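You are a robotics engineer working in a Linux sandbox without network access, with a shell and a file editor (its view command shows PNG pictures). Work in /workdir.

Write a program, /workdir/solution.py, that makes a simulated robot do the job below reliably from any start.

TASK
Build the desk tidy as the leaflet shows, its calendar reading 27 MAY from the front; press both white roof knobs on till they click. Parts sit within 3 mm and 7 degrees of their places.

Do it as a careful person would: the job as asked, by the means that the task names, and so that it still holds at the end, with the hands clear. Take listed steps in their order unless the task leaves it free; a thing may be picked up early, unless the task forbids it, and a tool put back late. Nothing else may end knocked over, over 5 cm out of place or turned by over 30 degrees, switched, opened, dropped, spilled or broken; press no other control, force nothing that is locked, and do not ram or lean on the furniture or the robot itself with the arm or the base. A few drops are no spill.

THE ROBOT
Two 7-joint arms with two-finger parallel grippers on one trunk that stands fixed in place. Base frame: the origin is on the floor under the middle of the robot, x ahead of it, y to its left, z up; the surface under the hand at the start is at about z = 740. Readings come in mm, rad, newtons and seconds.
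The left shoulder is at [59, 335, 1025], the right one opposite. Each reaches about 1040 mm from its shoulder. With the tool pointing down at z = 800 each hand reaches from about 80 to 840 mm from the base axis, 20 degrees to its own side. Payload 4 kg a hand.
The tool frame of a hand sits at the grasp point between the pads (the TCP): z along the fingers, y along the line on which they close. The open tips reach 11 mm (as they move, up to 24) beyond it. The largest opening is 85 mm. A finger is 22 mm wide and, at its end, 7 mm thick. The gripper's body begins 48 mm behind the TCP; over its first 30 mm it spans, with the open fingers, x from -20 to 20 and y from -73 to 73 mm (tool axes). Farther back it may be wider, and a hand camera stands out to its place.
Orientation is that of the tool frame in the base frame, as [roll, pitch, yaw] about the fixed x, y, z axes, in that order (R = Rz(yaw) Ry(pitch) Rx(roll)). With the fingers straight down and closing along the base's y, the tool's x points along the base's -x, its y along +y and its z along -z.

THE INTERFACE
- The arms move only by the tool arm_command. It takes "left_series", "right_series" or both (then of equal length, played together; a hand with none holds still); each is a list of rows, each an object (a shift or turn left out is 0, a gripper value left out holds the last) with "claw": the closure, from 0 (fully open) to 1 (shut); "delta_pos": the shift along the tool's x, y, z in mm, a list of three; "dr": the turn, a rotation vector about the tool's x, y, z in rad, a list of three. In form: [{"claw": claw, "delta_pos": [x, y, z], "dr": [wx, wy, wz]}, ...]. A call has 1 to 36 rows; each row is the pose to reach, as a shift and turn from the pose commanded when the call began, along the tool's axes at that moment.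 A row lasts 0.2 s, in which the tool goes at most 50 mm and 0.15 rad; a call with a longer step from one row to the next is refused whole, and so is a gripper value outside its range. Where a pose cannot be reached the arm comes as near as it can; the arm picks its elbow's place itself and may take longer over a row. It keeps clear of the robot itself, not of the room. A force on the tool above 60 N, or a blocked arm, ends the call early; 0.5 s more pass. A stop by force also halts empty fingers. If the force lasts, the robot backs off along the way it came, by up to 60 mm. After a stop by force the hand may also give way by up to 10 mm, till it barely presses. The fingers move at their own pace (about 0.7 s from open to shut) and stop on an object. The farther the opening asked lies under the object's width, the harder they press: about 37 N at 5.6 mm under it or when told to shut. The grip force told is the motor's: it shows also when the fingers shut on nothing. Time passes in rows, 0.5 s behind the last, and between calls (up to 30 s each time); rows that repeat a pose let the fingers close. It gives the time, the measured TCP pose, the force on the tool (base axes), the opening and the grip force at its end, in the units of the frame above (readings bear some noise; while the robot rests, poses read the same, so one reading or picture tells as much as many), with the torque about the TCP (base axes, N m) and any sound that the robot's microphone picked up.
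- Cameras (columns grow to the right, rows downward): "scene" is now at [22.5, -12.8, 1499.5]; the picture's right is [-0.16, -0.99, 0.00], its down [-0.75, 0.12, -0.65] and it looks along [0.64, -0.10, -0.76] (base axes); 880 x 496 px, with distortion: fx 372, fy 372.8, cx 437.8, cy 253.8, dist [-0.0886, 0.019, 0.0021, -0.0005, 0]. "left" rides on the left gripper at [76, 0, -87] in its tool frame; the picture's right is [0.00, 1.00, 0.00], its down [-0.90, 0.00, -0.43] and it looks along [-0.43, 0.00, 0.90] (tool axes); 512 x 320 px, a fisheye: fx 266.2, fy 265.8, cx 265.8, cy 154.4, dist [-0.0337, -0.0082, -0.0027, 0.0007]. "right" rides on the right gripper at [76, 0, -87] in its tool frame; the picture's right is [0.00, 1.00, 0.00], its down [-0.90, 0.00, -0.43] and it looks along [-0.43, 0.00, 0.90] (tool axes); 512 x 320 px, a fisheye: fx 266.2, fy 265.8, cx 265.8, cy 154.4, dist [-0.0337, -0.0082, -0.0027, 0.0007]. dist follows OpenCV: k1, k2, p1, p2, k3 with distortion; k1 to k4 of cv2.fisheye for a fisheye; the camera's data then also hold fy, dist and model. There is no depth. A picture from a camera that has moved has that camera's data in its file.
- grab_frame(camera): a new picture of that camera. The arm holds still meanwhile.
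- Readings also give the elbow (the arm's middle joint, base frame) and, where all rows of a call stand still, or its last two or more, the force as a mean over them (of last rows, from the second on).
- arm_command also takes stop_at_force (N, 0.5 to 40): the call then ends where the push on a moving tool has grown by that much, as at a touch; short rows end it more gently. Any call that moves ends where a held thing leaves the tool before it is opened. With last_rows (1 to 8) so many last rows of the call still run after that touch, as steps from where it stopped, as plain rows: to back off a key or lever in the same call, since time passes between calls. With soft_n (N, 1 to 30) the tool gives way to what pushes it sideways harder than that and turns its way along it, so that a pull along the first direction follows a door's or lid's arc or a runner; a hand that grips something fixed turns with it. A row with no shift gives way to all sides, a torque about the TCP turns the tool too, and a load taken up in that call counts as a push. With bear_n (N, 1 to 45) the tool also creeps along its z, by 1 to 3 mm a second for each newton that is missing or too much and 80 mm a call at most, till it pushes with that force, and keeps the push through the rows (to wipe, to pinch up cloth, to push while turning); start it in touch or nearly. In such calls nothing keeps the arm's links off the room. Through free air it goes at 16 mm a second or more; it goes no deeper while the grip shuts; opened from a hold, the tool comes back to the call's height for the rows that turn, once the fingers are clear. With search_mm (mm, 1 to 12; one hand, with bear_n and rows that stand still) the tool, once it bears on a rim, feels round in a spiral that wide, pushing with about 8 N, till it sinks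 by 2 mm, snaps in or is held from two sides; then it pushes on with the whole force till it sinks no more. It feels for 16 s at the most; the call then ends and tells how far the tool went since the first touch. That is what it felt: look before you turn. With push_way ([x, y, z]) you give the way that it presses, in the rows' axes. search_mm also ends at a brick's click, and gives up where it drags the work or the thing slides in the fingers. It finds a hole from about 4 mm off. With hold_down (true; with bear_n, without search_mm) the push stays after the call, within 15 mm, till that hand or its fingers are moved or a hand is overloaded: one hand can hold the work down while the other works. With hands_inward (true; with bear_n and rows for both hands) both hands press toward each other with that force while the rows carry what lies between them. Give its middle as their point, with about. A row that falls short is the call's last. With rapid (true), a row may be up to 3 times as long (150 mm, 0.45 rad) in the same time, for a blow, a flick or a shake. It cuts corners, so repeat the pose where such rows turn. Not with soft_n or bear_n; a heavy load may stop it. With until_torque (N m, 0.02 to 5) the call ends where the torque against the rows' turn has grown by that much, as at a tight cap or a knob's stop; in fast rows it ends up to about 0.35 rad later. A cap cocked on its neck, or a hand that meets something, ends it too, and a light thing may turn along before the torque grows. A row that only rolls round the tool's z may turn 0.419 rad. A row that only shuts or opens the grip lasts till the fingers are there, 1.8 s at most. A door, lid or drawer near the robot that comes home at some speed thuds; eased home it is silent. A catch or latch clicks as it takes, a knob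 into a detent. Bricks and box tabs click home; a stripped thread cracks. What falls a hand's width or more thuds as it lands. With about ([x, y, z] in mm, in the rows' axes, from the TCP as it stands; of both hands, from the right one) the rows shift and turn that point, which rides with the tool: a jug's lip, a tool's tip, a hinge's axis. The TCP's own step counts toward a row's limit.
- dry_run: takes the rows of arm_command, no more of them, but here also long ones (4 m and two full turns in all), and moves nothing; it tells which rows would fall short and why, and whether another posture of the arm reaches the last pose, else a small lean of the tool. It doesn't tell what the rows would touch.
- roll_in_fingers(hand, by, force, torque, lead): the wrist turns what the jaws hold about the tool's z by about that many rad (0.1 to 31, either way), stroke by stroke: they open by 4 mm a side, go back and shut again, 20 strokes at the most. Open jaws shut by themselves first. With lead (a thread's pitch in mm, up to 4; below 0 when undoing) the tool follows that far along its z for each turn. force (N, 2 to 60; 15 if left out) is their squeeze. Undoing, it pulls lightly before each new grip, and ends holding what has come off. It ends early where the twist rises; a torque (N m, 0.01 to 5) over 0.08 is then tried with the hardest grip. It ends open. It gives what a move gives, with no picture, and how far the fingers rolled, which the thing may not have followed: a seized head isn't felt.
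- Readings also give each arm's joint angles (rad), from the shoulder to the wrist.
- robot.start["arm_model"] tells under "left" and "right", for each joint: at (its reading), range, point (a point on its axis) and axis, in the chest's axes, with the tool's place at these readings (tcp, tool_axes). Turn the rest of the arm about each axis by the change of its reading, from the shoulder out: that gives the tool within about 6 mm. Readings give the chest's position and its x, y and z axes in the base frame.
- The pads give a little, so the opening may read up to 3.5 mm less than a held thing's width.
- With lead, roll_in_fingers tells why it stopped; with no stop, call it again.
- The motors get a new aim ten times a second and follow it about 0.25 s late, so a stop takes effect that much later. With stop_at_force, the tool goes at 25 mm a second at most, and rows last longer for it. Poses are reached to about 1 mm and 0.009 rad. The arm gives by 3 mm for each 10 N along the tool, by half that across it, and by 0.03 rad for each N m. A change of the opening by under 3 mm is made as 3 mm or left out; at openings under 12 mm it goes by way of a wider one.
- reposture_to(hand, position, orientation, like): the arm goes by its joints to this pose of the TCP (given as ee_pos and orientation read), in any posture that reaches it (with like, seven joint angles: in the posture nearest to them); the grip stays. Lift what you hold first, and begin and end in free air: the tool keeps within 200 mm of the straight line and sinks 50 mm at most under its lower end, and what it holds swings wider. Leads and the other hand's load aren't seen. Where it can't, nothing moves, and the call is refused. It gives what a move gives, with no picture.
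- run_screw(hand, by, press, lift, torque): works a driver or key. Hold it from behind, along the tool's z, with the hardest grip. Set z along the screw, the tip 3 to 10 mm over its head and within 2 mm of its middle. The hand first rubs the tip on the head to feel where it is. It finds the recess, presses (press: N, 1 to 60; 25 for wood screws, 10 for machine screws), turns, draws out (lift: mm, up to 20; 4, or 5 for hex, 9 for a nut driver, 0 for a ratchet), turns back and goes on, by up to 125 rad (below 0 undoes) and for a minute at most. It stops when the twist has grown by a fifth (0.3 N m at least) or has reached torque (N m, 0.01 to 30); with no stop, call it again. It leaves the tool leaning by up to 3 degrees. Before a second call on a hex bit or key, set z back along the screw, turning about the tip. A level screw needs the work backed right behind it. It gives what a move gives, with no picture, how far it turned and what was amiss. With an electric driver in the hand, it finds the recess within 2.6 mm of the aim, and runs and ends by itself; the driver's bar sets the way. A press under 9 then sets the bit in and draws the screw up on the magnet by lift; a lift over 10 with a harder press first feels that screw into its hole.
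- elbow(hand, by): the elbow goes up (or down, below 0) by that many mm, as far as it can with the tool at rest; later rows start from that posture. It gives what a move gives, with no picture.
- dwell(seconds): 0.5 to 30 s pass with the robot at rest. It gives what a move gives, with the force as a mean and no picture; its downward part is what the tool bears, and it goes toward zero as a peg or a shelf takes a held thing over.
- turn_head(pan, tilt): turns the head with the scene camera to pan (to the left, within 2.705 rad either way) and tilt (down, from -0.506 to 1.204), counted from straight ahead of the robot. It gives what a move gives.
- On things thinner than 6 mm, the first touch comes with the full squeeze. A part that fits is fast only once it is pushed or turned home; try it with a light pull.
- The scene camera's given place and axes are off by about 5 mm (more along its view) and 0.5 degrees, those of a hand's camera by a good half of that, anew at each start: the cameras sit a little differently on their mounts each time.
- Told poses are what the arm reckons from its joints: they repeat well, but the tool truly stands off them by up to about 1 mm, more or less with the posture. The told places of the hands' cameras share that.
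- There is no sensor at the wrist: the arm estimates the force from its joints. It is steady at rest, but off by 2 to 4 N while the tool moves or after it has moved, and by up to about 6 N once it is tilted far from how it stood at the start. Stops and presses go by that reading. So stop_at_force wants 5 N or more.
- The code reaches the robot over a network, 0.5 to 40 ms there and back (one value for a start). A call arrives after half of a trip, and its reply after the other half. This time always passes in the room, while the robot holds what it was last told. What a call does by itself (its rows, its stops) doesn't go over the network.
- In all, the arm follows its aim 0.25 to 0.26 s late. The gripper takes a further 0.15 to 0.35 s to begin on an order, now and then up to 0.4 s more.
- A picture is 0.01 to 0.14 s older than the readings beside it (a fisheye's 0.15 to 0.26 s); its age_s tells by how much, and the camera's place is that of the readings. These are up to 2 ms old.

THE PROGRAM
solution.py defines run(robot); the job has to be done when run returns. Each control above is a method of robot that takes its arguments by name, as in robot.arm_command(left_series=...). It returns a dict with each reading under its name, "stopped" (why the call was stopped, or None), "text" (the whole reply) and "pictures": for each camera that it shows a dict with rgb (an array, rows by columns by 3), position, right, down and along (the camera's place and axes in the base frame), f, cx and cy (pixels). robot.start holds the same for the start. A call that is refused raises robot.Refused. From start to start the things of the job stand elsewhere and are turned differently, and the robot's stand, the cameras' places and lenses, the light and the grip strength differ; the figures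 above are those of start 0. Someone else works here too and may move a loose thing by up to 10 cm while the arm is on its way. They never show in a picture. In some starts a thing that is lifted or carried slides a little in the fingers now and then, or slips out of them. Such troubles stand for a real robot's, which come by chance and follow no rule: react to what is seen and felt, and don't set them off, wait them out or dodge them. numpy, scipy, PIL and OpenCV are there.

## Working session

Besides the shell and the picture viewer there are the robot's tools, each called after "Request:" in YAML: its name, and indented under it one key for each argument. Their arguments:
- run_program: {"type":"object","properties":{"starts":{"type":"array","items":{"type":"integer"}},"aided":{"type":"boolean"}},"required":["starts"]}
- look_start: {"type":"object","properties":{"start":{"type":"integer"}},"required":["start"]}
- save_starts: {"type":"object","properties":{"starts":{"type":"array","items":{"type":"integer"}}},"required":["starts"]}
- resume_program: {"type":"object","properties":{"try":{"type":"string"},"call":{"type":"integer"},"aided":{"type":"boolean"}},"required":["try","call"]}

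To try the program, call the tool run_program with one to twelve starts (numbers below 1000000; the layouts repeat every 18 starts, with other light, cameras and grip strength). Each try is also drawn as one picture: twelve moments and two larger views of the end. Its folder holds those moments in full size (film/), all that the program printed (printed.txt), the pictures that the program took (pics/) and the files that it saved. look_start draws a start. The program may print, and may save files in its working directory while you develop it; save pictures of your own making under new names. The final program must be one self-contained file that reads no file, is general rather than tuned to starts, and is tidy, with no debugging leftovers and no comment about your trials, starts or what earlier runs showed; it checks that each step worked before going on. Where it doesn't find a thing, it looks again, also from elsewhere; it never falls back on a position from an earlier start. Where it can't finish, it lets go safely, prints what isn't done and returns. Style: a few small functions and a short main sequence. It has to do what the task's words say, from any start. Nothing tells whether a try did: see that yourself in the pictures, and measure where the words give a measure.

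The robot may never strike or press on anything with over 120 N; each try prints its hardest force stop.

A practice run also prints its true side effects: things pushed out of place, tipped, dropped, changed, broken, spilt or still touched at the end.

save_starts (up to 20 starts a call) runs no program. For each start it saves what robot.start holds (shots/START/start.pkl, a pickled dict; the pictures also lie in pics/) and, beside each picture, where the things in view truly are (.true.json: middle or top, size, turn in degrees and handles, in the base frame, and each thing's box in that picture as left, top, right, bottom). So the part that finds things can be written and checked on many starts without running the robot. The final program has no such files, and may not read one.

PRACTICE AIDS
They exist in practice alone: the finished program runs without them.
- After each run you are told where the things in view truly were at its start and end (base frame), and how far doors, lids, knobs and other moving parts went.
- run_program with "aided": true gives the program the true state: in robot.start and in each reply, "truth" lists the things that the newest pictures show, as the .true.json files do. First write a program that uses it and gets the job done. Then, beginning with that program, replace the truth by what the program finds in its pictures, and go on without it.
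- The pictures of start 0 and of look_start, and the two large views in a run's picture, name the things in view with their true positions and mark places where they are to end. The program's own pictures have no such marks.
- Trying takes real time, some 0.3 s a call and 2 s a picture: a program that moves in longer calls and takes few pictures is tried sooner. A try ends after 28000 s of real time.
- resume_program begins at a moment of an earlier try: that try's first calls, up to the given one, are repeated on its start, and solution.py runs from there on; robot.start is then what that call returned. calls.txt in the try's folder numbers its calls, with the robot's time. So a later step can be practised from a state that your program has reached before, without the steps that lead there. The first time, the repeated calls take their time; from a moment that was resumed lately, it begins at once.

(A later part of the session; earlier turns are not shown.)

```bash
cd /workdir/dev; cat src/17_parts.py src/30_arm.py src/40_desk.py
```

```text
# Printed marks as bitmaps: digits of 16 x 24 dots a mm apart, words of 48 x 12 dots 2/3 mm apart.
MARKS = {
    "0": "01800ff01ff83ffc7c3c781e781ef81ef81ef81ef81ff81ff81ff81ff81ff81ef81ef81e783e7c3c3ffc3ff80ff003c0",
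    "1": "01c007e00fe03fe07fe073e001e001e001e001e001e001e001e001e001e001e003e003e003f03ffe7fff7fff7fff7fff",
    "2": "000007f01ffc3ffe7c3e781e301f001e001e003e007e00fc01f803f007e00fc01f803f007e00ff00ffffffffffffffff",
    "3": "03c01ff83ffc7ffe7c3e781e001e001e003e00fc03f803f803fc007e003f001f301f781ff83f7fff7ffe3ffc1ff80000",
    "4": "00000078007c00fc01fc03fc03fc077c0e3c0e3c1c3c3c3c783c703cf03cf87effffffffffff00fe007e003e003e003c",
    "6": "00000ff01ff83ffc7c3c781c7800f000f000f3f0fff8fffcfc3ef81ef81ef01ff01ff81e781e7c3e3ffc1ffc0ff00180",
    "7": "ffffffffffffffff001f003e003c007c00f800f001f001e003e003c007c007c007800f800f800f800f800f800f800f80",
    "8": "07e01ff83ffc7c3e781e781e781e781e3c3c3ffc0ff00ff03ffc7c3e781ef81ff81ff81ff81f781e7c3e3ffc1ff807e0",
    "MAY": "00000020000001e1c070030001e3e0ff9f8003fff1ff3f8003fffffe3f0003fffffe3f00"
           "03fffffe3e0003ffffff3c0001ffffff3c0001ffff9e3c0001ff7f0c3c00001c0e000800",
    "JUNE": "07800ce0c7fc07cc1cf0effc03dc1cf8ef1801dc1cf8ef0001dc1cfcef0001dc1cffeffc"
            "01dc1cffeffc01dc1ce7ef00018c1ce7ef003f8f38e3ef803f87f8c3effe1e03e001c7fc",
    "JULY": "00c003c0081001ff07e01c3801ff07f01ef001ff87f00ff001ff87f007e001ff87f007c0"
            "01ff87f803c001ff8ff803c007fffffe03c00ff7fffe07c00fe3fffe07c00fc1f8f86180"}


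def printed(text, depth, normal, up=Z):
    """A printed face: its pose on the part and its marks at two dots a mm."""
    rows, scale = (24, 2) if len(text) == 1 else (12, 4 / 3)
    dots = np.unpackbits(np.frombuffer(bytes.fromhex(MARKS[text]), np.uint8)).reshape(rows, -1)
    marks = np.pad(cv2.resize(dots.astype(np.float32), None, fx=scale, fy=scale), 3)
    return aimed(depth * normal, normal, up), cv2.GaussianBlur(marks, (0, 0), 1)


Grip = namedtuple("Grip", "T width cost")


def grips(at, across, width, tilts=(0, 15, 30, 42), up=Z, play=11.0, cost=0.0):
    """Grips in a part's frame that close along across and reach down to at, leaning by each tilt either way."""
    found = []
    for tilt in sorted({side * t * DEG for t in tilts for side in (1, -1)}):
        back, rise = put(spin(across, tilt), up), 11 * np.sin(tilt)
        tips = at + abs(rise) * up - np.clip(rise, -play, play) * np.cross(across, up)
        found += [Grip(aimed(tips + back * tip_reach(width), -back, flip * across), width, cost + tilt ** 2)
                  for flip in (1, -1)]
    return found


@lru_cache
def spare_grips(shape):
    """Grips across a shape from each of its six sides: in the middle and near the ends, deep and less deep."""
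    solid = Shape([(*box, None) for box, colour in zip(shape.boxes, shape.colours) if colour])
    found = []
    for up, across in itertools.product([*AXES, *-AXES], AXES):
        if abs(up @ across) > 0.5:
            continue
        side = np.cross(across, up)
        s, a, h = (solid.frame @ np.c_[side, across, up]).T
        end = np.ptp(s) / 2 - 12
        for off in (0, -end, end) if end > 15 else (0,):
            at = (s.min() + s.max()) / 2 + off
            near, deepest = abs(s - at) < 11, h.min() + 1.5
            for height in {max(h[near].max() - depth, deepest) for depth in (17, 33 * (len(shape.boxes) > 1) or 17)}:
                span = a[near & (h > height + 1)]
                if np.ptp(span) < 80:
                    tips = side * at + up * height + across * (span.min() + span.max()) / 2
                    found += grips(tips, across, np.ptp(span), (0, 20, 35, 45, 55), up, max(end + 4 - abs(off), 3),
                                   0.5 + abs(off) / 30 + np.ptp(span) / 80)
    return found


ONE_WAY = [np.eye(4)]
TWO_WAYS = [np.eye(4), spin(Z, np.pi)]
BAR_WAYS = [S for S in CUBE_WAYS if S[0, 0]]


class Part(Body):
    """A piece of the kit, and how it goes into the tidy.

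    place is its pose there, same lists the turns of it that are as good, and holds the grips to set it with.
    way lists the poses, from its place, that it is led through; at the last one it is let go. With a push,
    it is then pushed home at that height. It is lined up with the part named in on, or else with the base.
    """

    def __init__(self, name, shape, place, holds, same=ONE_WAY, way=ONE_WAY, push=None, on=None, prints=()):
        super().__init__(shape)
        self.name, self.place, self.same, self.way, self.push, self.on = name, place, same, way, push, on
        self.holds = [hold._replace(T=S @ hold.T) for S in (same if len(same) > 2 else ONE_WAY) for hold in holds]
        self.prints, self.home, self.seat, self.lost_at, self.tried = prints, None, None, None, Counter()

    @property
    def grips(self):
        return self.holds + (spare_grips(self.shape) if len(self.shape.sharp) else [])

    @property
    def placed(self):
        return self.seat is not None

    @property
    def racked(self):
        return self.is_racked(self.T)

    def is_racked(self, T):
        """Whether it would stand, at this pose, in the holder that it came in."""
        return self.home is not None and misfit(T, self.home) < 30


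def rolled(x, z, angle, edge):
    """A shift, and a roll about the bottom edge at x = edge that lifts the other one."""
    return pose([x + edge, 0, z], Y * angle * DEG * np.sign(edge)) @ pose(-X * edge)


def kit():
    """The parts in the order of the leaflet."""
    sides = {"left": -1, "right": 1}
    cube_hold = grips(Z * 2, Y, 36, (0, 15))
    return [
        Part("back wall", BACK_WALL, pose(24 * Y), [g for x in (0, -57, 57) for g in grips([x, 0, 54], Y, 6, (0, 15, 30, 40, 50), cost=abs(x) / 30)],
             TWO_WAYS),
        *(Part(f"{n} tall wall", tall_wall(s), pose([40.5 * s, -1, 0]), grips(64 * Z, X, 6)) for n, s in sides.items()),
        *(Part(f"{n} end wall", END_WALL, pose([108.5 * s, -1, 0]), grips(52 * Z, X, 6)) for n, s in sides.items()),
        *(Part(f"{n} front panel", FRONT_PANEL, pose([80.5 * s, -26, 0], Z * np.pi * (s < 0)),
               grips([-6, 0, 52], Y, 6, (0, 15)) + grips([-6, 0, 58], Y, 6, (0, 15, 30), cost=1)) for n, s in sides.items()),
        *(Part(f"{n} divider", DIVIDER, pose([74.5 * s, -1, 0]),
               grips(53 * Z, X, 6) + grips(58 * Z, X, 6, cost=1), TWO_WAYS) for n, s in sides.items()),
        Part("drawer", DRAWER, pose(-8.5 * Y), grips([0, -17.5, 4], X, 63, (15, 25, 35), play=0), push=1.5,
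             way=[pose(-28 * Y) @ W for W in (rolled(2, 28, 7, -31.5), rolled(2, 22, 7, -31.5), rolled(-0.8, 22, 7, -31.5),
                                              pose([-0.8, 0, 22]), pose([0, 0, 15]), pose())]),
        Part("shelf", SHELF, pose([0, -9, 26]), grips([0, 11.45, 19], Y, 5.9, (0,)),
             way=[pose([0, -6, 0])], push=1.5),
        Part("green bar", bar("green"), pose([0, -6.5, 38]), grips(Z * -4, Y, 12, (0, 15)), BAR_WAYS, [pose(-21 * Y)], 5.5, "shelf"),
        Part("blue bar", bar("blue"), pose([0, -18.5, 38]), grips(Z * -0.3, Y, 12, (0, 15)), BAR_WAYS, [pose(-12.5 * Y)], 5.5, "shelf"),
        Part("white bar", bar("white"), pose([0, -30.5, 38]), grips(Z * 1.5, Y, 12, (0,)), way=[pose([0, -1.2, 5])],
             push=5.5, on="shelf", prints=[printed("MAY", 6, -Y), printed("JUNE", 6, Z, Y), printed("JULY", 6, Y)]),
        Part("pink cube", cube("pink"), pose([-18.5, -19, 62]), cube_hold, on="shelf", way=[pose([4, -1, 50]), pose([4, -1, 4]), pose([-0.3, -1, 4]), pose([-0.3, -1, 0])],
             prints=[printed("2", 18, -Y), printed("0", 18, Z, Y), printed("1", 18, -X), printed("3", 18, X),
                     printed("4", 18, Y)]),
        Part("cream cube", cube("cream"), pose([18.5, -19, 62]), cube_hold, on="shelf", way=[pose([0, -1, 0])],
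             prints=[printed("7", 18, -Y), printed("6", 18, Z, Y), printed("0", 18, -X), printed("1", 18, X),
                     printed("2", 18, Y), printed("8", 18, -Z, -Y)]),
        Part("roof", ROOF, pose([0, -10, 84]), grips(Z * -4, Y, 58, (0, 15, 30)) + grips(Z * 1.5, Y, 58, (0, 15), cost=1.5),
             TWO_WAYS),
        *(Part(f"{n} knob", KNOB, pose([40.5 * s, -10, 97.3]), grips(-5.8 * Z, Y, 16.7),
               [spin(Z, a * DEG) for a in range(0, 360, 30)], on="roof") for n, s in sides.items()),
        Part("flower", flower(), pose([0, -10, 90]), grips(20 * Z, Y, 6), TWO_WAYS, on="roof")]


# How the flat parts come packed in their rack.
RACKED = {"left end wall": pose([-110, 0, 0]), "left divider": pose([-66, 0, -8]), "left tall wall": pose([-22, 0, 0]),
          "right end wall": pose([22, 0, 0]), "right divider": pose([66, 0, -8]), "right tall wall": pose([110, 0, 0]),
          "left front panel": pose([-79.2, -92, -8], Z * np.pi), "right front panel": pose([20.9, -92, -8]),
          "flower": pose([105, -92, 0])}


# ---------------------------------------------------------------- the arms

UPPER_ARM, FOREARM, HAND = 420.8, 314.3, 309.5
JOINT_LOW = np.array([-2.9, -1.9, -3.0, 0.16, -1.75, -1.95, -2.8])
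JOINT_HIGH = np.array([2.9, 1.9, 3.0, 2.42, 1.75, 1.95, 2.8])
OPEN = 85
BACK_OFF = 70
LINKS = [Shape([], blunt=[(-50, 50, -50, 50, -40, length + 40, None)]) for length in (UPPER_ARM, FOREARM)]


class Arm:
    """One arm with its gripper and camera."""

    def __init__(self, robot, name):
        self.robot, self.name = robot, name
        self.side = 1 if name == "left" else -1
        self.signs = np.array([-self.side, 1, self.side, 1, self.side, 1, self.side])
        self.shoulder = np.array(robot.start["chest position"]) + [60, 330 * self.side, 0]
        self.rest = aimed([210, 410 * self.side, 1050], -Z, -Y)
        self.clicks = 0
        self.read(robot.start)
        self.aim, self.held, self.span = self.T, None, 0
        self.mount = inv(self.T) @ picture_pose(robot.start["pictures"][name])
        self.camera = Camera()

    def read(self, reply):
        turn = Rotation.from_euler("xyz", reply[self.name + "_orientation"]).as_matrix()
        self.T = pose(reply[self.name + "_ee_pos"], turn)
        self.q = np.array(reply[self.name + "_joint angles"]) * self.signs
        self.width = reply[self.name + "_grip_width"]
        self.force = np.array(reply[self.name + "_contact_force"])
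        self.stop, self.reply = reply.get("stopped"), reply
        self.clicks += any(sound in str(reply.get("heard")) for sound in ("click", "snap"))

    def posture(self, T):
        """Joint angles with the elbow up for one pose or many; NaN where they would near a limit or the head."""
        wrist = T[..., :3, 3] - HAND * T[..., :3, 2]
        d = wrist - self.shoulder
        span = np.linalg.norm(d, axis=-1)
        bend = np.arccos(np.clip((span ** 2 - UPPER_ARM ** 2 - FOREARM ** 2) / (2 * UPPER_ARM * FOREARM), -1, 1))
        lean = np.arccos(d[..., 2] / span) - np.arctan2(FOREARM * np.sin(bend), UPPER_ARM + FOREARM * np.cos(bend))
        swing = np.arctan2(d[..., 1], d[..., 0])
        forearm = Rotation.from_euler("ZY", np.c_[swing.ravel(), np.ravel(lean + bend)]).inv().as_matrix()
        M = forearm.reshape(T[..., :3, :3].shape) @ T[..., :3, :3] * [-1, -1, 1]
        s = np.where(M[..., 0, 2] > 0, 1, -1)
        q = np.stack([swing, lean, 0 * s, bend, np.arctan2(s * M[..., 1, 2], s * M[..., 0, 2]),
                      s * np.arccos(np.clip(M[..., 2, 2], -1, 1)), np.arctan2(s * M[..., 2, 1], -s * M[..., 2, 0])], -1)
        ok = ((q > JOINT_LOW) & (q < JOINT_HIGH)).all(-1) & (np.abs(q[..., 5]) > 0.25)
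        ok &= np.hypot(wrist[..., 0] + 60, wrist[..., 1]) > 140
        return np.where(ok[..., None], q, np.nan)

    def chain(self, q):
        """The poses of the upper arm, the forearm and the tool at joint angles q."""
        upper = pose(self.shoulder) @ spin(Z, q[0]) @ spin(Y, q[1]) @ spin(Z, q[2])
        fore = upper @ pose(Z * UPPER_ARM, Y * q[3])
        return upper, fore, fore @ pose(Z * FOREARM, Z * q[4]) @ spin(Y, q[5]) @ pose(Z * HAND, Z * (q[6] + np.pi))

    def strain(self, T):
        """How awkward poses are for this arm; infinite where they are out of reach."""
        bend, roll, pitch, twirl = np.moveaxis(self.posture(T)[..., 3:], -1, 0)
        over = np.stack([0.3 - bend, 0.6 - bend, bend - 2.1, abs(roll) - 0.6, 0.7 - pitch, pitch - 1.7, abs(twirl) - 1.9], -1)
        return np.nan_to_num(np.maximum(over, 0) @ [20, 4, 3, 1, 2, 4, 1] + 0.1 * abs(twirl), nan=np.inf, posinf=np.inf)

    def detour(self, T):
        """The largest joint turn from here to each pose."""
        return np.nan_to_num(np.abs(self.posture(T) - self.q).max(-1))

    def lifted(self, T, height):
        """The pose raised to a height, and shifted toward the shoulder or away if it must be."""
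        inward = unit((self.shoulder - T[:3, 3]) * [1, 1, 0])
        tries = [pose(inward * d + Z * (height - T[2, 3])) @ T for d in (0, 30, -30, 60, -60, 100, 150)]
        return next((U for U in tries if self.strain(U) < np.inf), T)

    def bodies(self, T, width=None):
        """The hand and what it holds, with the tool at T."""
        hand = Body(gripper(round(self.width if width is None else width)), T)
        return [hand, Body(self.held.shape, T @ self.held.local)] if self.held else [hand]

    def limbs(self, q, width=None):
        """The whole arm at joint angles q."""
        *links, tool = self.chain(q)
        return [*map(Body, LINKS, links), *self.bodies(tool, width)]

    def jump(self, T, q=None, splits=3):
        """Goes by the joints, through free air; a way that the robot refuses is taken in halves."""
        q = self.posture(T) if q is None else q
        try:
            self.read(self.robot.reposture_to(hand=self.name, position=T[:3, 3].tolist(),
                                              orientation=Rotation.from_matrix(T[:3, :3]).as_euler("xyz").tolist(),
                                              like=(q * self.signs).tolist()))
        except self.robot.Refused:
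            if not splits:
                raise Mishap(f"the {self.name} arm finds no way") from None
            half = (self.q + q) / 2
            self.jump(self.chain(half)[2], half, splits - 1)
            return self.jump(T, q, splits - 1)
        self.aim = self.T if self.stop else T
        self.check_hold()
        if self.stop:
            raise Mishap(f"the {self.name} arm was stopped")

    def move(self, *poses, step=30.0, width=None, **options):
        """Goes straight from pose to pose; returns whether the last one was reached without a stop."""
        path = [self.aim]
        for T in poses:
            distance, angle = apart(path[-1], T)
            path += between(path[-1], T, int(max(distance / step, angle / min(0.1, step / 80))) + 1)
        claw = {} if width is None else {"claw": float(np.clip(1 - width / OPEN, 0, 1))}
        for i in range(0, len(path) - 1, 36):
            leg = path[i:i + 37]
            shifts = [twist(inv(self.aim) @ T).tolist() for T in leg[1:]]
            rows = [{"delta_pos": d[:3], "dr": d[3:], **claw} for d in shifts]
            self.read(self.robot.arm_command(**{self.name + "_series": rows}, **options))
            if "out of reach" in self.reply["text"] and misfit(self.T, leg[-1]) > 4:
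                self.stop = self.stop or "out of reach"
            if self.stop:
                line = [T for A, B in zip(leg, leg[1:]) for T in between(A, B, 20)]
                self.aim = min(line, key=lambda T: np.linalg.norm(T[:3] - self.T[:3]))
                self.aim = self.aim if apart(self.aim, self.T)[0] < 3 else self.T
                break
            self.aim = leg[-1]
        self.check_hold()
        return not self.stop

    def feel(self, *poses, force=10):
        """Goes slowly, and stops at a touch."""
        return self.move(*poses, step=2.5, stop_at_force=force)

    def press(self, force):
        """Presses straight down till it bears with a force."""
        self.move(raised(self.aim, -32), step=1.6, stop_at_force=force)

    def check_hold(self):
        """Notices the loss of the held part, which is then looked for under the hand."""
        part = self.held
        if part and ("left the tool" in (self.stop or "") or self.width < max(self.span - 4, 1)):
            self.release()
            part.local, part.lost_at = None, part.middle
            raise Mishap("it slipped out of the fingers")

    def release(self):
        part, self.held = self.held, None
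        part.parent, part.local = None, part.T

    def grip(self, width):
        self.move(self.aim, width=width)


# ---------------------------------------------------------------- the desk: what is where, and moving about

STILL = [0.01] * 3 + [1e-4] * 3
MOUNT = [3, 3, 3, 0.006, 0.006, 0.006]


class Desk:
    """Both arms, and all that is known to stand on the table."""

    def __init__(self, robot):
        self.robot, self.head = robot, Camera()
        self.arms = [Arm(robot, name) for name in HANDS]
        self.table, self.leaflet, self.mat, self.rack, self.stand, self.base = (
            Body(shape) for shape in (TABLE, LEAFLET, MAT, RACK, STAND, BASE))
        self.walls = Body(WALLS, np.eye(4), self.table)
        self.parts = {part.name: part for part in kit()}

    def other(self, arm):
        return self.arms[arm is self.arms[0]]

    @property
    def clicks(self):
        return sum(arm.clicks for arm in self.arms)

    def tidy(self):
        return [self.base, *(part for part in self.parts.values() if part.placed)]

    def things(self, *without):
        """What stands on the table, as far as it has been found."""
        every = [self.leaflet, self.mat, self.rack, self.stand, self.base, *self.parts.values()]
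        without = [*without, *(arm.held for arm in self.arms)]
        return [body for body in every if body.local is not None and body not in without]

    def goal(self, part):
        under = self.parts.get(part.on)
        return (under.T @ inv(under.place) if under else self.base.T) @ part.place

    def floor(self, point):
        """The height of the table, or of the mat on it, under a point."""
        on_mat = self.mat.local is not None and MAT.holds(put(inv(self.mat.T), point) * [1, 1, 0] + Z)
        return TABLE_TOP + MAT.hi[2] * on_mat

    def room(self, bodies, *without, enough=25.0):
        """The least distance from the bodies to anything in the room."""
        fixed = [self.table, self.walls] if self.table.local is not None else []
        return min(body.clearance(self.things(*without) + fixed, enough) for body in bodies)

    def free_space(self, *without):
        """A function that tells how far points on the table are from its edge and from the things on it."""
        cell, corner = 3, self.table.T[:2, 3] - 900
        free = np.zeros((600, 600), np.uint8)
        for body in [self.table, *self.things(*without)]:
            outline = (put(body.T, body.shape.corners)[:, :2] - corner) / cell
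            cv2.fillConvexPoly(free, cv2.convexHull(outline.round().astype(np.int32)), int(body is self.table))
        gaps = cell * cv2.distanceTransform(free, cv2.DIST_L2, 5).T
        return lambda points: gaps[tuple(np.moveaxis((points[..., :2] - corner) / cell + 0.5, -1, 0).astype(int))]

    def headroom(self, shape, T, *without, gap=15.0):
        """How far a shape at T has to rise till it can be carried off."""
        for rise in range(150, -1, -3):
            if self.room([Body(shape, raised(T, rise))], *without, enough=gap) < gap:
                return rise + 3
        return 0

    def lift(self, part):
        """How far a part is to be lifted to be over its neighbours."""
        near = [body for body in self.things(part, self.leaflet) if part.clearance([body], 45) < 45]
        top = max([TABLE_TOP, *(put(body.T, body.shape.corners)[:, 2].max() for body in near)])
        return max(top - put(part.T, part.shape.corners)[:, 2].min() + 15, 35)

    def arm_room(self, arm, q, width=None, enough=25.0):
        """The least room that an arm has at joint angles q; it keeps a wider berth of the other arm."""
        if np.isnan(q).any():
            return -np.inf
        limbs, others = arm.limbs(q, width), self.other(arm).limbs(self.other(arm).q)
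        enough = min(limb.clearance(others, 1.6 * enough) for limb in limbs) / 1.6
        return self.room(limbs[2:], enough=enough)

    def crowds(self, arm, T):
        """Whether an arm with its tool at T comes near the other one at its rest."""
        other = self.other(arm)
        others = other.limbs(other.posture(other.rest))[:3]
        return min(limb.clearance(others, 40) for limb in arm.limbs(np.nan_to_num(arm.posture(T)))) < 40

    def swept_room(self, arm, start, end):
        """The least room along a move by the joints."""
        count = int(np.nan_to_num(np.abs(end - start) @ [25, 25, 10, 20, 12, 12, 6])) + 3
        return min(self.arm_room(arm, q) for q in np.linspace(start, end, count))

    def travel(self, arm, T, width=None):
        """Takes the hand through free air to T, over whatever is in the way; an idle other arm makes way first."""
        if T is not arm.rest:
            self.make_way(arm)
        if width is not None and abs(arm.width - width) > 3:
            arm.grip(width)
        wanted, best = min(self.arm_room(arm, arm.q), self.arm_room(arm, arm.posture(T)), 22) - 4, (-np.inf, [])
        for (inward, back), height in itertools.product(((0, 0), (0, 110), (90, 0)), (0, 860, 910, 960, 1010, 1070)):
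            ends = [U if U is arm.rest else pose(unit((arm.shoulder - U[:3, 3]) * [1, 1, 0]) * inward) @ U @ pose(-Z * back)
                    for U in (arm.aim, T)]
            route = [arm.lifted(U, max(height, U[2, 3])) for U in ends if inward or back or U[2, 3] < height] + [T]
            joints = [arm.q, *map(arm.posture, route)]
            room = min(self.swept_room(arm, *leg) for leg in zip(joints, joints[1:]))
            best = max(best, (room, route), key=lambda b: b[0])
            if room >= wanted:
                break
        NOTE("travel", arm.name, len(best[1]), best[0], wanted) if best[0] < wanted else None
        if best[0] < min(wanted, 3) or not best[1]:
            raise Mishap(f"the {arm.name} arm has no free way")
        for U in best[1]:
            arm.jump(U)

    def park(self, arm):
        if arm.aim is not arm.rest:
            self.travel(arm, arm.rest)
            arm.aim = arm.rest

    def make_way(self, arm):
        if not self.other(arm).held:
            self.park(self.other(arm))

    def viewpoints(self, arm, body, distance, variety=1.0, keep_off=()):
        """Tool poses from which the hand's camera sees a body well, each as unlike those before it as is handy."""
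        self.make_way(arm)
        other = self.other(arm)
        choices = np.array(list(itertools.product((1, 1.15, 1.3, 1.5), range(0, 360, 30), (15, 33, 48, 62), range(0, 360, 20))))
        eyes = np.tile(np.eye(4), (len(choices), 1, 1))
        eyes[:, :3, :3] = Rotation.from_euler("ZYZ", choices[:, [3, 2, 1]] - [0, 180, 0], degrees=True).as_matrix()
        eyes[:, :3, 3] = body.middle - eyes[:, :3, 2] * distance * choices[:, :1]
        shown = np.resize(body.exposure(eyes[:72, :3, 3], [*self.things(body), other.bodies(other.T)[0]]), len(eyes))
        tools = eyes @ inv(arm.mount)
        joints = arm.posture(tools)
        costs = (0.5 * arm.strain(tools) + 0.3 * arm.detour(tools) + 2 * (1 + tools[:, 2, 2])
                 + 4 * choices[:, 0] + abs(choices[:, 2] - 33) / 40 + 8 * (1 - np.minimum(shown, 0.8)) ** 2)
        costs[~(joints[:, 5] > 0.35) | (tools[:, 2, 2] > -0.5) | (shown < 0.1)] = np.inf
        novelty = np.full(len(tools), 1.7)
        while costs.min() < np.inf:
            i = np.argmin(costs - variety * novelty)
            T, costs[i] = tools[i], np.inf
            if arm.bodies(T, OPEN)[0].clearance(keep_off, 35) >= 35 and self.arm_room(arm, joints[i], OPEN, 28) >= 28:
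                yield T
                novelty = np.minimum(novelty, Rotation.from_matrix(T[:3, :3].T @ tools[:, :3, :3]).magnitude())

    def stereo(self, arm, baseline=50):
        """Two pictures: one from here and one from a step aside."""
        views = [self.look(arm)]
        steps = [pose(put(spin(Z, a * DEG), X * baseline) + 10 * Z) @ arm.aim for a in range(0, 360, 45)]
        across = [abs((T[:3, 3] - arm.aim[:3, 3]) @ arm.aim[:3, 1]) / baseline for T in steps]
        costs = [arm.strain(T) - self.arm_room(arm, arm.posture(T)) / 2 - 3 * a for T, a in zip(steps, across)]
        if min(costs) < 0:
            arm.move(steps[np.argmin(costs)])
            views.append(self.look(arm))
        return views

    def look(self, arm):
        """A picture from a hand's camera."""
        arm.read(self.robot.dwell(seconds=0.5))
        self.other(arm).read(arm.reply)
        for each in self.arms:
            each.check_hold()
        picture = self.robot.grab_frame(camera=arm.name)["pictures"][arm.name]
        hands = [Body(gripper(round(a.width), 1), a.T) for a in self.arms]
        loads = [Body(a.held.shape, a.held.T) for a in self.arms if a.held]
        return View(picture, arm.T @ arm.mount, arm.camera, hands, loads)
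```

```bash
cd /workdir/dev; cat src/70_job.py
```

```text
# ---------------------------------------------------------------- handling

def hand_room(desk, T, gap):
    """How far the hand has to rise from T to be free of everything, open or shut."""
    return max(desk.headroom(gripper(width), T, gap=gap) for width in (0, 40, OPEN))


def take_hold(arm, start, T, opening, width):
    """Comes in from start to round a part and shuts the fingers; tells whether they hold something that wide."""
    arm.move(start, start, width=opening)
    if arm.move(T, step=5, stop_at_force=10):
        arm.grip(0)
        NOTE("grip", width, arm.width)
        if max(width - 4, 1) < arm.width < width + 2:
            return True
    NOTE("missed", arm.stop, arm.T[2, 3] - T[2, 3])
    arm.grip(opening)
    arm.move(start)
    return False


def attach(arm, part, grip, T):
    """Notes that a part is in the hand, which was sent to T for this grip; the pads have squared it up."""
    miss = twist(inv(arm.T) @ T) * [1, 0, 1, 0, 1, 0]
    part.parent, part.local = arm, pose(miss[:3], miss[3:]) @ inv(grip.T)
    arm.held, arm.span = part, grip.width


def pick_up(desk, part, views):
    """Looks once more at a part that was found in the views, grips it and lifts it; gives the planned step."""
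    step = plan(desk, part)
    arm, T, before = step.arm, step.take @ step.grip.T, part.T
    desk.travel(arm, arm.lifted(T, T[2, 3] + hand_room(desk, T, 15)), OPEN)
    seen = settle(desk, [desk.look(arm), *views], part, [part.T])
    if misfit(part.T, before) > 12 or not (seen or part.racked):
        raise Mishap("it is not as it was")
    T, rise = part.T @ inv(before) @ T, desk.lift(part)
    if not take_hold(arm, arm.lifted(T, max(arm.aim[2, 3], T[2, 3])), T, step.opening, step.grip.width):
        raise Mishap("the fingers missed it")
    attach(arm, part, step.grip, T)
    arm.move(raised(T, 12), step=6) and arm.move(raised(T, rise), step=20)
    return step


def measure_held(desk, arm, views):
    """Fits the held part's pose in the fingers, which leave it free only along their pads."""
    part, pads = arm.held, aimed(15 * Z, Y, Z)
    views = [view.seen_from(view.hands[desk.arms.index(arm)].T @ pads) for view in views]
    T = inv(pads) @ part.local
    if part.shape is KNOB:
        slid, leeway = [pose(Y * by) @ T for by in (3, -3)], [0.15, 2, 0.3, 0, 0, 0]
    else:
        starts = [spin(Z, a * DEG) @ T for a in range(-24, 25, 4)]
        slid, leeway = [search(views[0], [Body(part.shape)], starts, 14)[0][1]], [2, 2, 0.3, 0.004, 0.004, 0.04]
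    tries = [(T, STILL, 0.1), (T, leeway, 0.05), *((U, leeway, 0) for U in slid)]
    results = [refine(views, part.shape, U, np.eye(4), free) for U, free, _ in tries]
    best = results[np.argmax([result.edges + trust for result, (_, _, trust) in zip(results, tries)])]
    NOTE("held", np.round([r.edges for r in results], 2), best.hue, twist(best.T @ inv(T)) / [1, 1, 1, DEG, DEG, DEG])
    part.local = pads @ best.T


def post_watcher(desk, arm, lowest):
    """Brings the other hand to where it sees the held part from the side, out of the way down to a tool pose."""
    part, watcher = Body(arm.held.shape, arm.held.T), desk.other(arm)
    hands = [Body(gripper(OPEN), T) for T in between(raised(arm.T, 100), lowest, 5)]
    for T in itertools.islice(desk.viewpoints(watcher, part, min(170 + part.shape.size.max() / 1.5, 235), keep_off=hands), 4):
        try:
            return desk.travel(watcher, T, OPEN)
        except Mishap as why:
            NOTE("watcher", why)
    desk.park(watcher)


def side_views(desk, arm):
    """The other hand's view of the tidy, if it is watching, brought into line with what this hand has measured."""
    watcher, tidy = desk.other(arm), desk.tidy()
    if watcher.aim is watcher.rest:
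        return []
    view = desk.look(watcher)
    view.camera = copy.copy(watcher.camera)
    fit([view], tidy, {view.camera: [1.5] * 3 + [0.004] * 3}, desk.things(*tidy))
    return [view]


def hand_over(desk, part, step):
    """Passes the held part to the other hand; gives that hand's step."""
    giver, (taker, grip, opening) = step.arm, step.then[:3]
    desk.travel(giver, step.leave @ inv(part.local))
    post_watcher(desk, giver, giver.aim)
    views = [desk.look(taker), desk.look(giver)]
    measure_held(desk, giver, views)
    desk.travel(taker, part.T @ grip.T @ pose(-Z * BACK_OFF), OPEN)
    measure_held(desk, giver, [desk.look(taker), desk.look(giver)])
    T = part.T @ grip.T
    if not take_hold(taker, T @ pose(-Z * BACK_OFF), T, opening, grip.width):
        raise Mishap("the other hand missed it")
    giver.release()
    attach(taker, part, grip, T)
    giver.grip(min(step.grip.width + 16, OPEN))
    giver.move(giver.aim @ pose(-Z * BACK_OFF), step=15)
    return step.then


def let_go(desk, arm, width):
    """Opens the fingers and takes the hand up and away."""
    arm.move(arm.T)
    arm.release()
    arm.grip(min(width, OPEN))
    arm.move(raised(arm.aim, hand_room(desk, arm.aim, 12)), step=15)


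def lay_down(desk, arm, place):
    """Lays the held part on the table."""
    part = arm.held
    desk.travel(arm, raised(place @ inv(part.local), desk.headroom(part.shape, place) + 20))
    measure_held(desk, arm, [desk.look(arm)])
    T = place @ inv(part.local)
    arm.move(raised(T, 10), step=5, stop_at_force=10) and arm.feel(raised(T, -0.5), force=7)
    let_go(desk, arm, arm.span + 16)
    part.T = raised(place, TABLE_TOP - put(place, part.shape.frame)[:, 2].min())


def put_away(desk, arm):
    """Lays a held part that cannot be set in on a free spot, as flat as the grip allows."""
    part, options = arm.held, []
    arm.move(raised(arm.aim, desk.headroom(part.shape, part.T)), step=5, stop_at_force=20)
    middle = part.local @ pose(part.shape.middle)
    for at, *angles in itertools.product(free_spots(desk, part), range(0, 360, 45), range(125, 181, 11), range(0, 360, 45)):
        T = pose(turn=Rotation.from_euler("ZYZ", angles, True).as_matrix())
        T = pose(at - (T @ middle)[:3, 3]) @ T
        rise = TABLE_TOP + 1 - min(put(body.T, body.shape.box_corners)[:, 2].min() for body in arm.bodies(T))
        options.append((rise / 3 + arm.strain(raised(T, rise)) + arm.strain(raised(T, rise + 80)), raised(T, rise)))
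    lay_down(desk, arm, min(options, key=lambda o: o[0])[1] @ part.local)


FEELERS = [(0, 0)] * 2 + [(r * np.cos(a), r * np.sin(a)) for r, n in ((0.8, 4), (1.4, 6)) for a in np.arange(n) * 2 * np.pi / n]


def lower(desk, arm, part, aside):
    """Leads the held part down its way, shifted a little to the side, till it is there or touches."""
    goal, end = desk.goal(part) @ pose([*aside, 0]), part.way[-1]
    height = (inv(goal) @ part.T)[2, 3] + 2.5
    way = [W for W in part.way if W[2, 3] < height] or [end]
    over = pose([*way[0][:2, 3], height], way[0][:3, :3])
    arm.move(raised(arm.aim, 2.5), goal @ over @ inv(part.local), step=5)
    arm.feel(*(goal @ W @ inv(part.local) for W in [*way, raised(end, 0 if end[2, 3] else -2)]))
    NOTE("lower", tuple(aside), height_over(desk, part), arm.force, arm.stop)


def height_over(desk, part):
    """How far a part is above the end of its way."""
    return (inv(desk.goal(part)) @ part.T)[2, 3] - part.way[-1][2, 3]


def is_down(desk, part):
    return height_over(desk, part) < (4.5 if part.shape is KNOB else 3.2)


def measure_both(desk, arm, views):
    """Measures the tidy and the held part, with a new picture from each hand."""
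    views.append(desk.look(arm))
    measure_tidy(desk, views[-3:])
    measure_held(desk, arm, side_views(desk, arm) + views[-1:])


def line_up(desk, arm, part):
    """Brings the held part to just over its place; gives the views taken on the way."""
    def over(height):
        return raised(desk.goal(part) @ part.way[0] @ inv(part.local), height)

    mouth = desk.headroom(part.shape, desk.goal(part) @ part.way[0], gap=3.5)
    desk.travel(arm, over(mouth + 32))
    views = desk.stereo(arm)
    check_tidy(desk, views)
    arm.move(over(mouth + 32), over(mouth + 14), step=15)
    if part.shape is not KNOB:
        post_watcher(desk, arm, over(0))
    for _ in range(3):
        measure_both(desk, arm, views)
        if misfit(arm.T, over(mouth + 14)) < 4:
            break
        arm.move(over(mouth + 14), step=5)
    return views


def set_in(desk, arm, part):
    """Sets the held part in its place. Where it meets a rim, it is measured again and tried a little to the side."""
    views = line_up(desk, arm, part)
    for aside in FEELERS:
        lower(desk, arm, part, aside)
        if not is_down(desk, part):
            measure_both(desk, arm, views)
        if is_down(desk, part):
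            break
    else:
        arm.move(raised(arm.aim, desk.headroom(part.shape, part.T)), step=5, stop_at_force=20)
        raise Mishap("it does not go in")
    if part.shape is KNOB:
        arm.press(34)
        NOTE("pressed", (inv(desk.goal(part)) @ part.T)[:3, 3], arm.force, arm.stop)
    let_go(desk, arm, let_go_width(arm.span))
    part.T = desk.goal(part) @ pose(part.way[-1][:3, 3] * [1, 1, 0])


def poke_from(desk, frame, at):
    """Brings a hand, shut and upright, over a point in a frame; gives the arm and the pose with the tips there."""
    options = [(arm, frame @ aimed(at + Z * tip_reach(0), -Z, way * Y)) for arm in desk.arms for way in (1, -1)]
    costs = [arm.strain(T) + arm.strain(raised(T, 90)) + arm.detour(T) + 3 * (arm.aim is arm.rest) for arm, T in options]
    if min(costs) == np.inf:
        raise Mishap("it is out of reach")
    arm, T = options[np.argmin(costs)]
    desk.travel(arm, raised(T, hand_room(desk, T, 10)), 0)
    return arm, T


def push_home(desk, part):
    """Pushes a part to the back with the shut fingers."""
    goal = desk.goal(part)
    short = min(put(inv(goal) @ part.T, part.shape.corners)[:, 1].min() - part.shape.lo[1], 0) - 6
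    tips = [0, part.shape.lo[1] - (14.5 if part.shape is DRAWER else 6.7) + short, part.shape.lo[2] + part.push]
    arm, start = poke_from(desk, goal, tips)
    above, end = arm.aim, pose((0.6 - short) * goal[:3, 1]) @ start
    arm.move(start, step=5, stop_at_force=10) and arm.feel(end, force=8)
    NOTE("push", (inv(end) @ arm.T)[:3, 3], arm.stop)
    part.T = pose(goal[:3, 1] * min((arm.T - end)[:3, 3] @ goal[:3, 1] + 1, 0)) @ goal
    arm.move(pose(-5 * goal[:3, 1]) @ arm.aim, above, step=15)


def press_home(desk, part, clicks):
    """Presses a knob with the shut fingers, unless it has clicked already; tells whether it is home."""
    if desk.clicks == clicks:
        arm, T = poke_from(desk, desk.goal(part), KNOB.radius * Z)
        above = arm.aim
        arm.move(raised(T, 5), step=5, stop_at_force=10)
        arm.press(40)
        NOTE("poked", (inv(T) @ arm.T)[:3, 3], arm.force, arm.stop)
        arm.move(above, step=15)
    if desk.clicks == clicks:
        return examine(desk, part)
    part.T = desk.base.T @ part.place
    return sits_well(desk, part)


RAILS = 9


def strokes(desk, part, hole):
    """Ways to roll a knob onto its foot between the finger tips' inner edges, each (cost, arm, start, end)."""
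    height = np.sqrt(KNOB.radius ** 2 - RAILS ** 2 / 4)
    centre = np.r_[part.middle[:2], desk.floor(part.middle) + KNOB.radius]
    for arm, heading, flip in itertools.product(desk.arms, range(0, 360, 10), (1, -1)):
        ahead, aside = spin(Z, heading * DEG)[:3, :2].T
        angle = np.pi - np.arctan2(hole @ ahead, hole[2]) - 0.2
        start = aimed(centre + Z * (height + tip_reach(RAILS) - 3) - ahead * min(height * angle / 2, 10), -Z, flip * aside)
        end = pose(ahead * (KNOB.radius + height) * angle) @ start
        cost = arm.strain(np.array([start, end, raised(start, 60)])).sum() + arm.detour(start) / 3 + 3 * angle
        if abs(hole @ aside) < 0.15 and cost < np.inf:
            rolled = [Body(KNOB, pose(centre + ahead * way + Z)) for way in (15, 30)]
            hands = [Body(gripper(RAILS), T) for T in between(start, end, 4) + [start]]
            if (desk.room(hands, part) > 3 and desk.room(rolled, part, desk.mat) > 4.5
                    and desk.floor(rolled[-1].middle) == desk.floor(centre)):
                yield cost, arm, start, end


def on_its_foot(desk, part, views):
    """Tells whether a knob stands with its hole down. If not, it is rolled over, or taken up for want of room."""
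    hole = hole_in([*views, *views_of(desk, part.middle, 150, 3 * bool(part.tried))], part.middle)
    if hole[2] < -0.8:
        return True
    stroke = min(strokes(desk, part, hole), key=lambda stroke: stroke[0], default=None)
    if stroke and part.middle[2] < desk.floor(part.middle) + 12:
        _, arm, start, end = stroke
        desk.travel(arm, raised(start, hand_room(desk, start, 10)), RAILS)
        arm.move(start, step=3, stop_at_force=15) and arm.move(end, end, step=3, stop_at_force=15)
        NOTE("rolled", arm.force, arm.stop, arm.width)
        part.T = pose(0.53 * (end - start)[:3, 3]) @ part.T
        arm.move(raised(arm.aim, hand_room(desk, arm.aim, 10)), step=5)
    else:
        pick_up(desk, part, views)
    return False


def offset(desk, part):
    """How a part is shifted and turned from its place."""
    place = desk.base.T @ part.place
    part.T = min((part.T @ S for S in part.same), key=lambda T: apart(T, place)[1])
    return twist(inv(place) @ part.T) * ([1, 1, 1.5, 0, 0, 0] if part.shape is KNOB else 1)


def sits_well(desk, part):
    """Whether a part, as last measured, is in its place; if so it counts as set from now on."""
    off = offset(desk, part)
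    if np.linalg.norm(off[:3]) > 2.6 or np.linalg.norm(off[3:]) > 5 * DEG:
        return False
    off *= [1, 1, 0, 0, 0, 1] if part.on or part.shape.size[:2].min() > 12 else 0
    part.parent, part.seat = desk.base, part.place @ pose(off[:3], off[3:])
    part.local = part.seat
    return True


def stands_out(desk, part):
    """Whether a part only wants pushing home: a knob down its peg, another part to the back."""
    x, y, z, *turn = offset(desk, part)
    if part.shape is KNOB:
        return np.hypot(x, y) < 4 and abs(z) < 8
    return part.push and -45 < y < -1.5 and np.all(np.abs([x, z, *turn]) < [4, 2.5, 0.08, 0.08, 0.3])


def examine(desk, part):
    """Measures the tidy, and in it a part that was just let go; tells whether that was seen sitting well."""
    arm = min(desk.arms, key=lambda arm: np.linalg.norm((arm.T[:3, 3] - part.middle)[:2]))
    above = arm.lifted(arm.aim, arm.aim[2, 3] + hand_room(desk, arm.aim, 25))
    arm.move(above, above, width=OPEN)
    views = desk.stereo(arm) if desk.other(arm).aim is desk.other(arm).rest else [desk.look(arm)]
    before = desk.base.T
    measure_tidy(desk, views)
    views += side_views(desk, arm)
    part.T = desk.base.T @ inv(before) @ part.T
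    leeway = [1.5, 1.5, 1.5, *[1e-4 if part.shape is KNOB else 0.02] * 3]
    edges = share(fit(views, [part], {part: leeway}, desk.things(part)))
    if part.prints:
        read_prints(desk, views, part)
    NOTE("SITS", part.name, edges, offset(desk, part) / [1, 1, 1, DEG, DEG, DEG])
    return edges > 0.45 and sits_well(desk, part)


def deliver(desk, part, step):
    """Does with the held part what the step says; tells whether it has been set in."""
    if step.then:
        step = hand_over(desk, part, step)
    if not step.final:
        return lay_down(desk, step.arm, step.leave)
    part.local = part.local @ inv(step.leave) @ desk.goal(part)
    for last in (False, False, True):
        try:
            set_in(desk, step.arm, part)
            return True
        except Mishap as why:
            if last or not step.arm.held:
                raise
            print(f"{part.name}: {why}; trying again")


def attempt(desk, part):
    """Has one go at a part from wherever it is; tells whether it then sits in its place."""
    for arm in desk.arms:
        if arm.held:
            put_away(desk, arm)
    views, clicks = find(desk, part), desk.clicks
    if part.shape is not KNOB and sits_well(desk, part):
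        return True
    if part.shape is KNOB and not on_its_foot(desk, part, views):
        return False
    if not stands_out(desk, part) and not deliver(desk, part, pick_up(desk, part, views)):
        return False
    if part.shape is KNOB:
        return press_home(desk, part, clicks)
    if part.push and (stands_out(desk, part) or part.way[-1][1, 3] < -2):
        push_home(desk, part)
    return examine(desk, part)


def persist(desk, name, action, goes):
    """Repeats an action till it tells of success."""
    for _ in range(goes):
        try:
            if action():
                return True
        except Mishap as why:
            NOTE("MISHAP", why)
            print(f"{name}: {why}")
    return False


def install(desk, part):
    if not persist(desk, part.name, lambda: attempt(desk, part), 12):
        raise Trouble(f"the {part.name} would not go in its place")


def bring_round(desk):
    """Slides the tidy by its back wall toward where it faces the robot; tells whether that is all there is to do."""
    wall, route, options = desk.parts["back wall"], np.array(drag_route(desk)), []
    for arm, grip in itertools.product(desk.arms, wall.holds) if len(route) > 5 else ():
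        tools = route @ wall.place @ grip.T
        smooth = np.abs(np.diff(arm.posture(tools), axis=0)).max(1) < 0.7
        tools = tools[:np.argmin(np.r_[smooth, False]) + 1]
        cost = arm.strain(tools).mean() + arm.strain(raised(tools[[0, -1]], 50)).sum() + grip.cost
        if cost < np.inf and desk.room([Body(gripper(22), T) for T in tools[::3]], *desk.tidy()) > 3:
            options.append((cost + 3 * (arm.aim is arm.rest) - 2 * len(tools), arm, grip, tools))
    if not options:
        return True
    cost, arm, grip, tools = min(options, key=lambda o: o[0])
    NOTE("dragging", arm.name, len(tools), len(route), cost)
    desk.travel(arm, raised(tools[0], 40))
    if take_hold(arm, arm.aim, tools[0], 26, grip.width):
        arm.move(*tools, step=10)
        desk.base.T = route[np.argmin([misfit(T, arm.T) for T in tools])]
        arm.grip(26)
        arm.move(raised(arm.aim, 40))
    above = raised(arm.aim, hand_room(desk, arm.aim, 25))
    arm.move(above, above, width=OPEN)
    check_tidy(desk, desk.stereo(arm))


def build(desk):
    for part in desk.parts.values():
        if not part.placed:
            install(desk, part)
            if part.shape is BACK_WALL:
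                persist(desk, "base", lambda: bring_round(desk), 5)


def withdraw(desk):
    """Lays down whatever is still held, and takes both hands out of the way."""
    for arm in sorted(desk.arms, key=lambda arm: arm.held is not None):
        try:
            if arm.held:
                put_away(desk, arm)
            desk.park(arm)
        except (Trouble, desk.robot.Refused) as why:
            print("Not withdrawn:", why)


def run(robot):
    desk = Desk(robot)
    try:
        survey(desk)
        rough = desk.base.middle
        for arm in desk.arms:
            calibrate(desk, arm)
        correct_survey(desk, (desk.base.middle - rough) * [1, 1, 0])
        build(desk)
    except (Trouble, robot.Refused) as why:
        print("Stopped:", why)
        print("Not done:", ", ".join(part.name for part in desk.parts.values() if not part.placed))
    withdraw(desk)
```

```bash
cd /workdir/dev; for s in 28 29 30 31; do echo "--- $s"; grep -E "rails|hole|rolled|found at|MISHAP|CRASH|missed|STOPPED" ../runs/018_start$s/log.txt | cut -c1-150; done; ls ../runs
```

```text
--- 28
60@132 ===== rails 9
67@143 found at [600.07 176.46 747.3 ]
75@155 hole 0.12 [1.   0.02 0.01]
79@165 rolled [0.4 2.4 2.9] None 8.70
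87@174 found at [588.5  145.83 747.29]
95@192 hole 0.04 [0.65 0.71 0.25]
95@192 ===== rails 0
101@197 found at [588.45 145.22 746.  ]
111@217 hole 0.03 [1.   0.02 0.01]
115@230 rolled [-1.6 -0.2  2.5] None 0.00
123@238 found at [602.94 170.03 747.31]
129@248 hole 6.40 [0.12 0.09 0.99]
133@260 rolled [-0.6 -0.9  5. ] None 0.00
141@267 found at [609.62 167.27 747.31]
147@276 hole 6.20 [0.06 0.   1.  ]
151@289 rolled [-0.5 -1.7  2.6] None 0.00
152@290 ===== rails 6
159@296 found at [636.55 175.74 747.  ]
165@305 hole 0.10 [ 0.85 -0.52  0.02]
169@315 rolled [-1.2  0.7  4.6] None 6.90
177@322 found at [649.65 159.94 747.31]
183@329 hole 0.04 [ 0.58 -0.81 -0.1 ]
183@329 ===== rails 13
189@333 found at [649.98 160.41 747.3 ]
195@343 hole 0.02 [ 0.52  0.85 -0.05]
199@351 rolled [-0.6 -1.6  0.9] None 13.10
207@358 found at [650.43 162.21 747.3 ]
213@368 hole 0.04 [ 0.95 -0.32 -0.  ]
--- 29
78@172 ===== rails 13
85@182 found at [372.78 256.43 747.3 ]
91@190 hole 0.07 [0.75 0.66 0.04]
96@208 rolled [ 0.4 -1.1  0.8] None 13.20
104@220 found at [372.61 253.94 747.31]
110@228 hole 0.11 [ 0.58 -0.81 -0.1 ]
110@228 ===== rails 9
116@233 found at [372.77 254.17 747.3 ]
122@241 hole 0.02 [-0.36  0.93 -0.04]
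127@262 rolled [ 0.2 -0.7  3.4] None 9.20
135@274 found at [362.46 236.85 747.31]
141@281 hole 4.34 [0.17 0.64 0.75]
145@297 rolled [-0.6 -2.6  1.4] None 9.20
153@309 found at [370.16 254.58 747.3 ]
159@317 hole 0.01 [ 0.69 -0.73 -0.06]
159@317 ===== rails 0
165@322 found at [369.75 254.46 747.31]
171@330 hole 0.09 [ 0.97  0.24 -0.01]
176@350 rolled [-0.4  0.   3.6] None 0.00
184@362 found at [356.35 230.51 747.3 ]
190@372 hole 3.97 [0.26 0.35 0.9 ]
194@387 rolled [-0.2 -0.7  2.4] None 0.00
202@399 found at [368.95 250.11 747.31]
208@407 hole 0.02 [0.59 0.81 0.02]
208@407 ===== rails 6
214@413 found at [369.02 250.29 747.31]
220@420 hole 0.07 [ 0.99  0.1  -0.05]
225@441 rolled [-0.7 -0.2  4.4] None 6.50
233@452 found at [356.54 226.46 748.33]
239@462 hole 5.77 [-0.06 -0.06  1.  ]
243@478 rolled [-1.5 -0.9  4.5] None 6.50
251@490 found at [343.91 203.23 747.3 ]
257@500 hole 0.14 [-0.49 -0.87 -0.08]
--- 30
60@131 ===== rails 0
67@142 found at [476.43 230.52 747.31]
73@150 hole 0.03 [ 0.69 -0.73 -0.06]
77@162 rolled [0.8 0.6 4.4] None 0.00
85@169 found at [494.83 235.68 747.3 ]
91@179 hole 2.01 [-0.57  0.05  0.82]
95@193 rolled [1.5 0.7 3.5] None 0.00
103@200 found at [476.89 239.39 747.32]
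109@208 hole 0.00 [-0.15  0.99 -0.02]
109@208 ===== rails 6
189@392 found at [477.23 239.32 747.29]
195@403 hole 0.05 [-0.52  0.85  0.1 ]
199@413 rolled [-0.6  2.5  6. ] None 5.80
207@420 found at [505.   237.15 749.47]
215@432 hole 5.67 [0.06 0.   1.  ]
219@446 rolled [1.6 0.3 4.4] None 6.50
227@454 found at [529.03 229.3  747.3 ]
233@462 hole 0.04 [0.83 0.55 0.  ]
233@462 ===== rails 13
239@467 found at [528.85 229.22 747.3 ]
245@475 hole 0.31 [0.95 0.29 0.09]
249@484 rolled [ 0.7 -1.   0.7] None 13.70
257@492 found at [527.23 229.67 748.94]
265@507 hole 0.17 [-0.44 -0.9   0.03]
265@507 ===== rails 9
271@511 found at [527.38 229.84 747.32]
273@521 CRASH Traceback (most recent call last):
    hole = real([*views, *views_of(desk, part.middle, 150, 2)], part.middle)
--- 31
61@135 ===== rails 6
68@146 found at [480.74 230.3  747.3 ]
74@154 hole 0.05 [ 0.82 -0.56 -0.08]
78@166 rolled [-0.5 -1.3  4.3] None 5.50
86@173 found at [499.26 235.81 748.46]
92@182 hole 0.84 [-0.8  -0.2   0.57]
96@194 rolled [0.6 0.7 4.7] None 6.00
104@201 found at [479.46 233.41 747.3 ]
110@209 hole 0.06 [ 0.86  0.51 -0.1 ]
110@209 ===== rails 13
116@213 found at [479.15 232.99 747.29]
122@220 hole 0.00 [ 0.71  0.   -0.7 ]
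126@230 rolled [-0.3 -0.4 -0.8] None 13.20
134@238 found at [481.25 232.68 747.3 ]
140@246 hole 0.09 [ 1.   -0.03 -0.09]
140@246 ===== rails 9
146@250 found at [481.16 232.96 747.3 ]
152@257 hole 0.15 [ 0.69  0.72 -0.02]
156@267 rolled [-2.3 -1.5  2.4] None 8.40
256@525 CRASH Traceback (most recent call last):
002_start1
003_start4
004_start1
005_start4
006_start1
007_start17
007_start5
007_start6
008_start0
008_start1
008_start10
008_start11
008_start2
008_start3
008_start4
008_start5
008_start6
008_start7
008_start8
008_start9
009_start12
009_start2
009_start3
009_start7
010_start2
010_start3
010_start7
011_start0
011_start1
011_start5
012_start0
012_start1
012_start5
013_start0
013_start1
013_start5
013_start6
013_start7
013_start8
014_start0
014_start1
014_start12
014_start2
014_start3
014_start5
014_start7
014_start9
015_start18
015_start19
015_start20
015_start21
015_start22
015_start23
015_start24
015_start25
015_start26
015_start27
018_start28
018_start29
018_start30
018_start31
```

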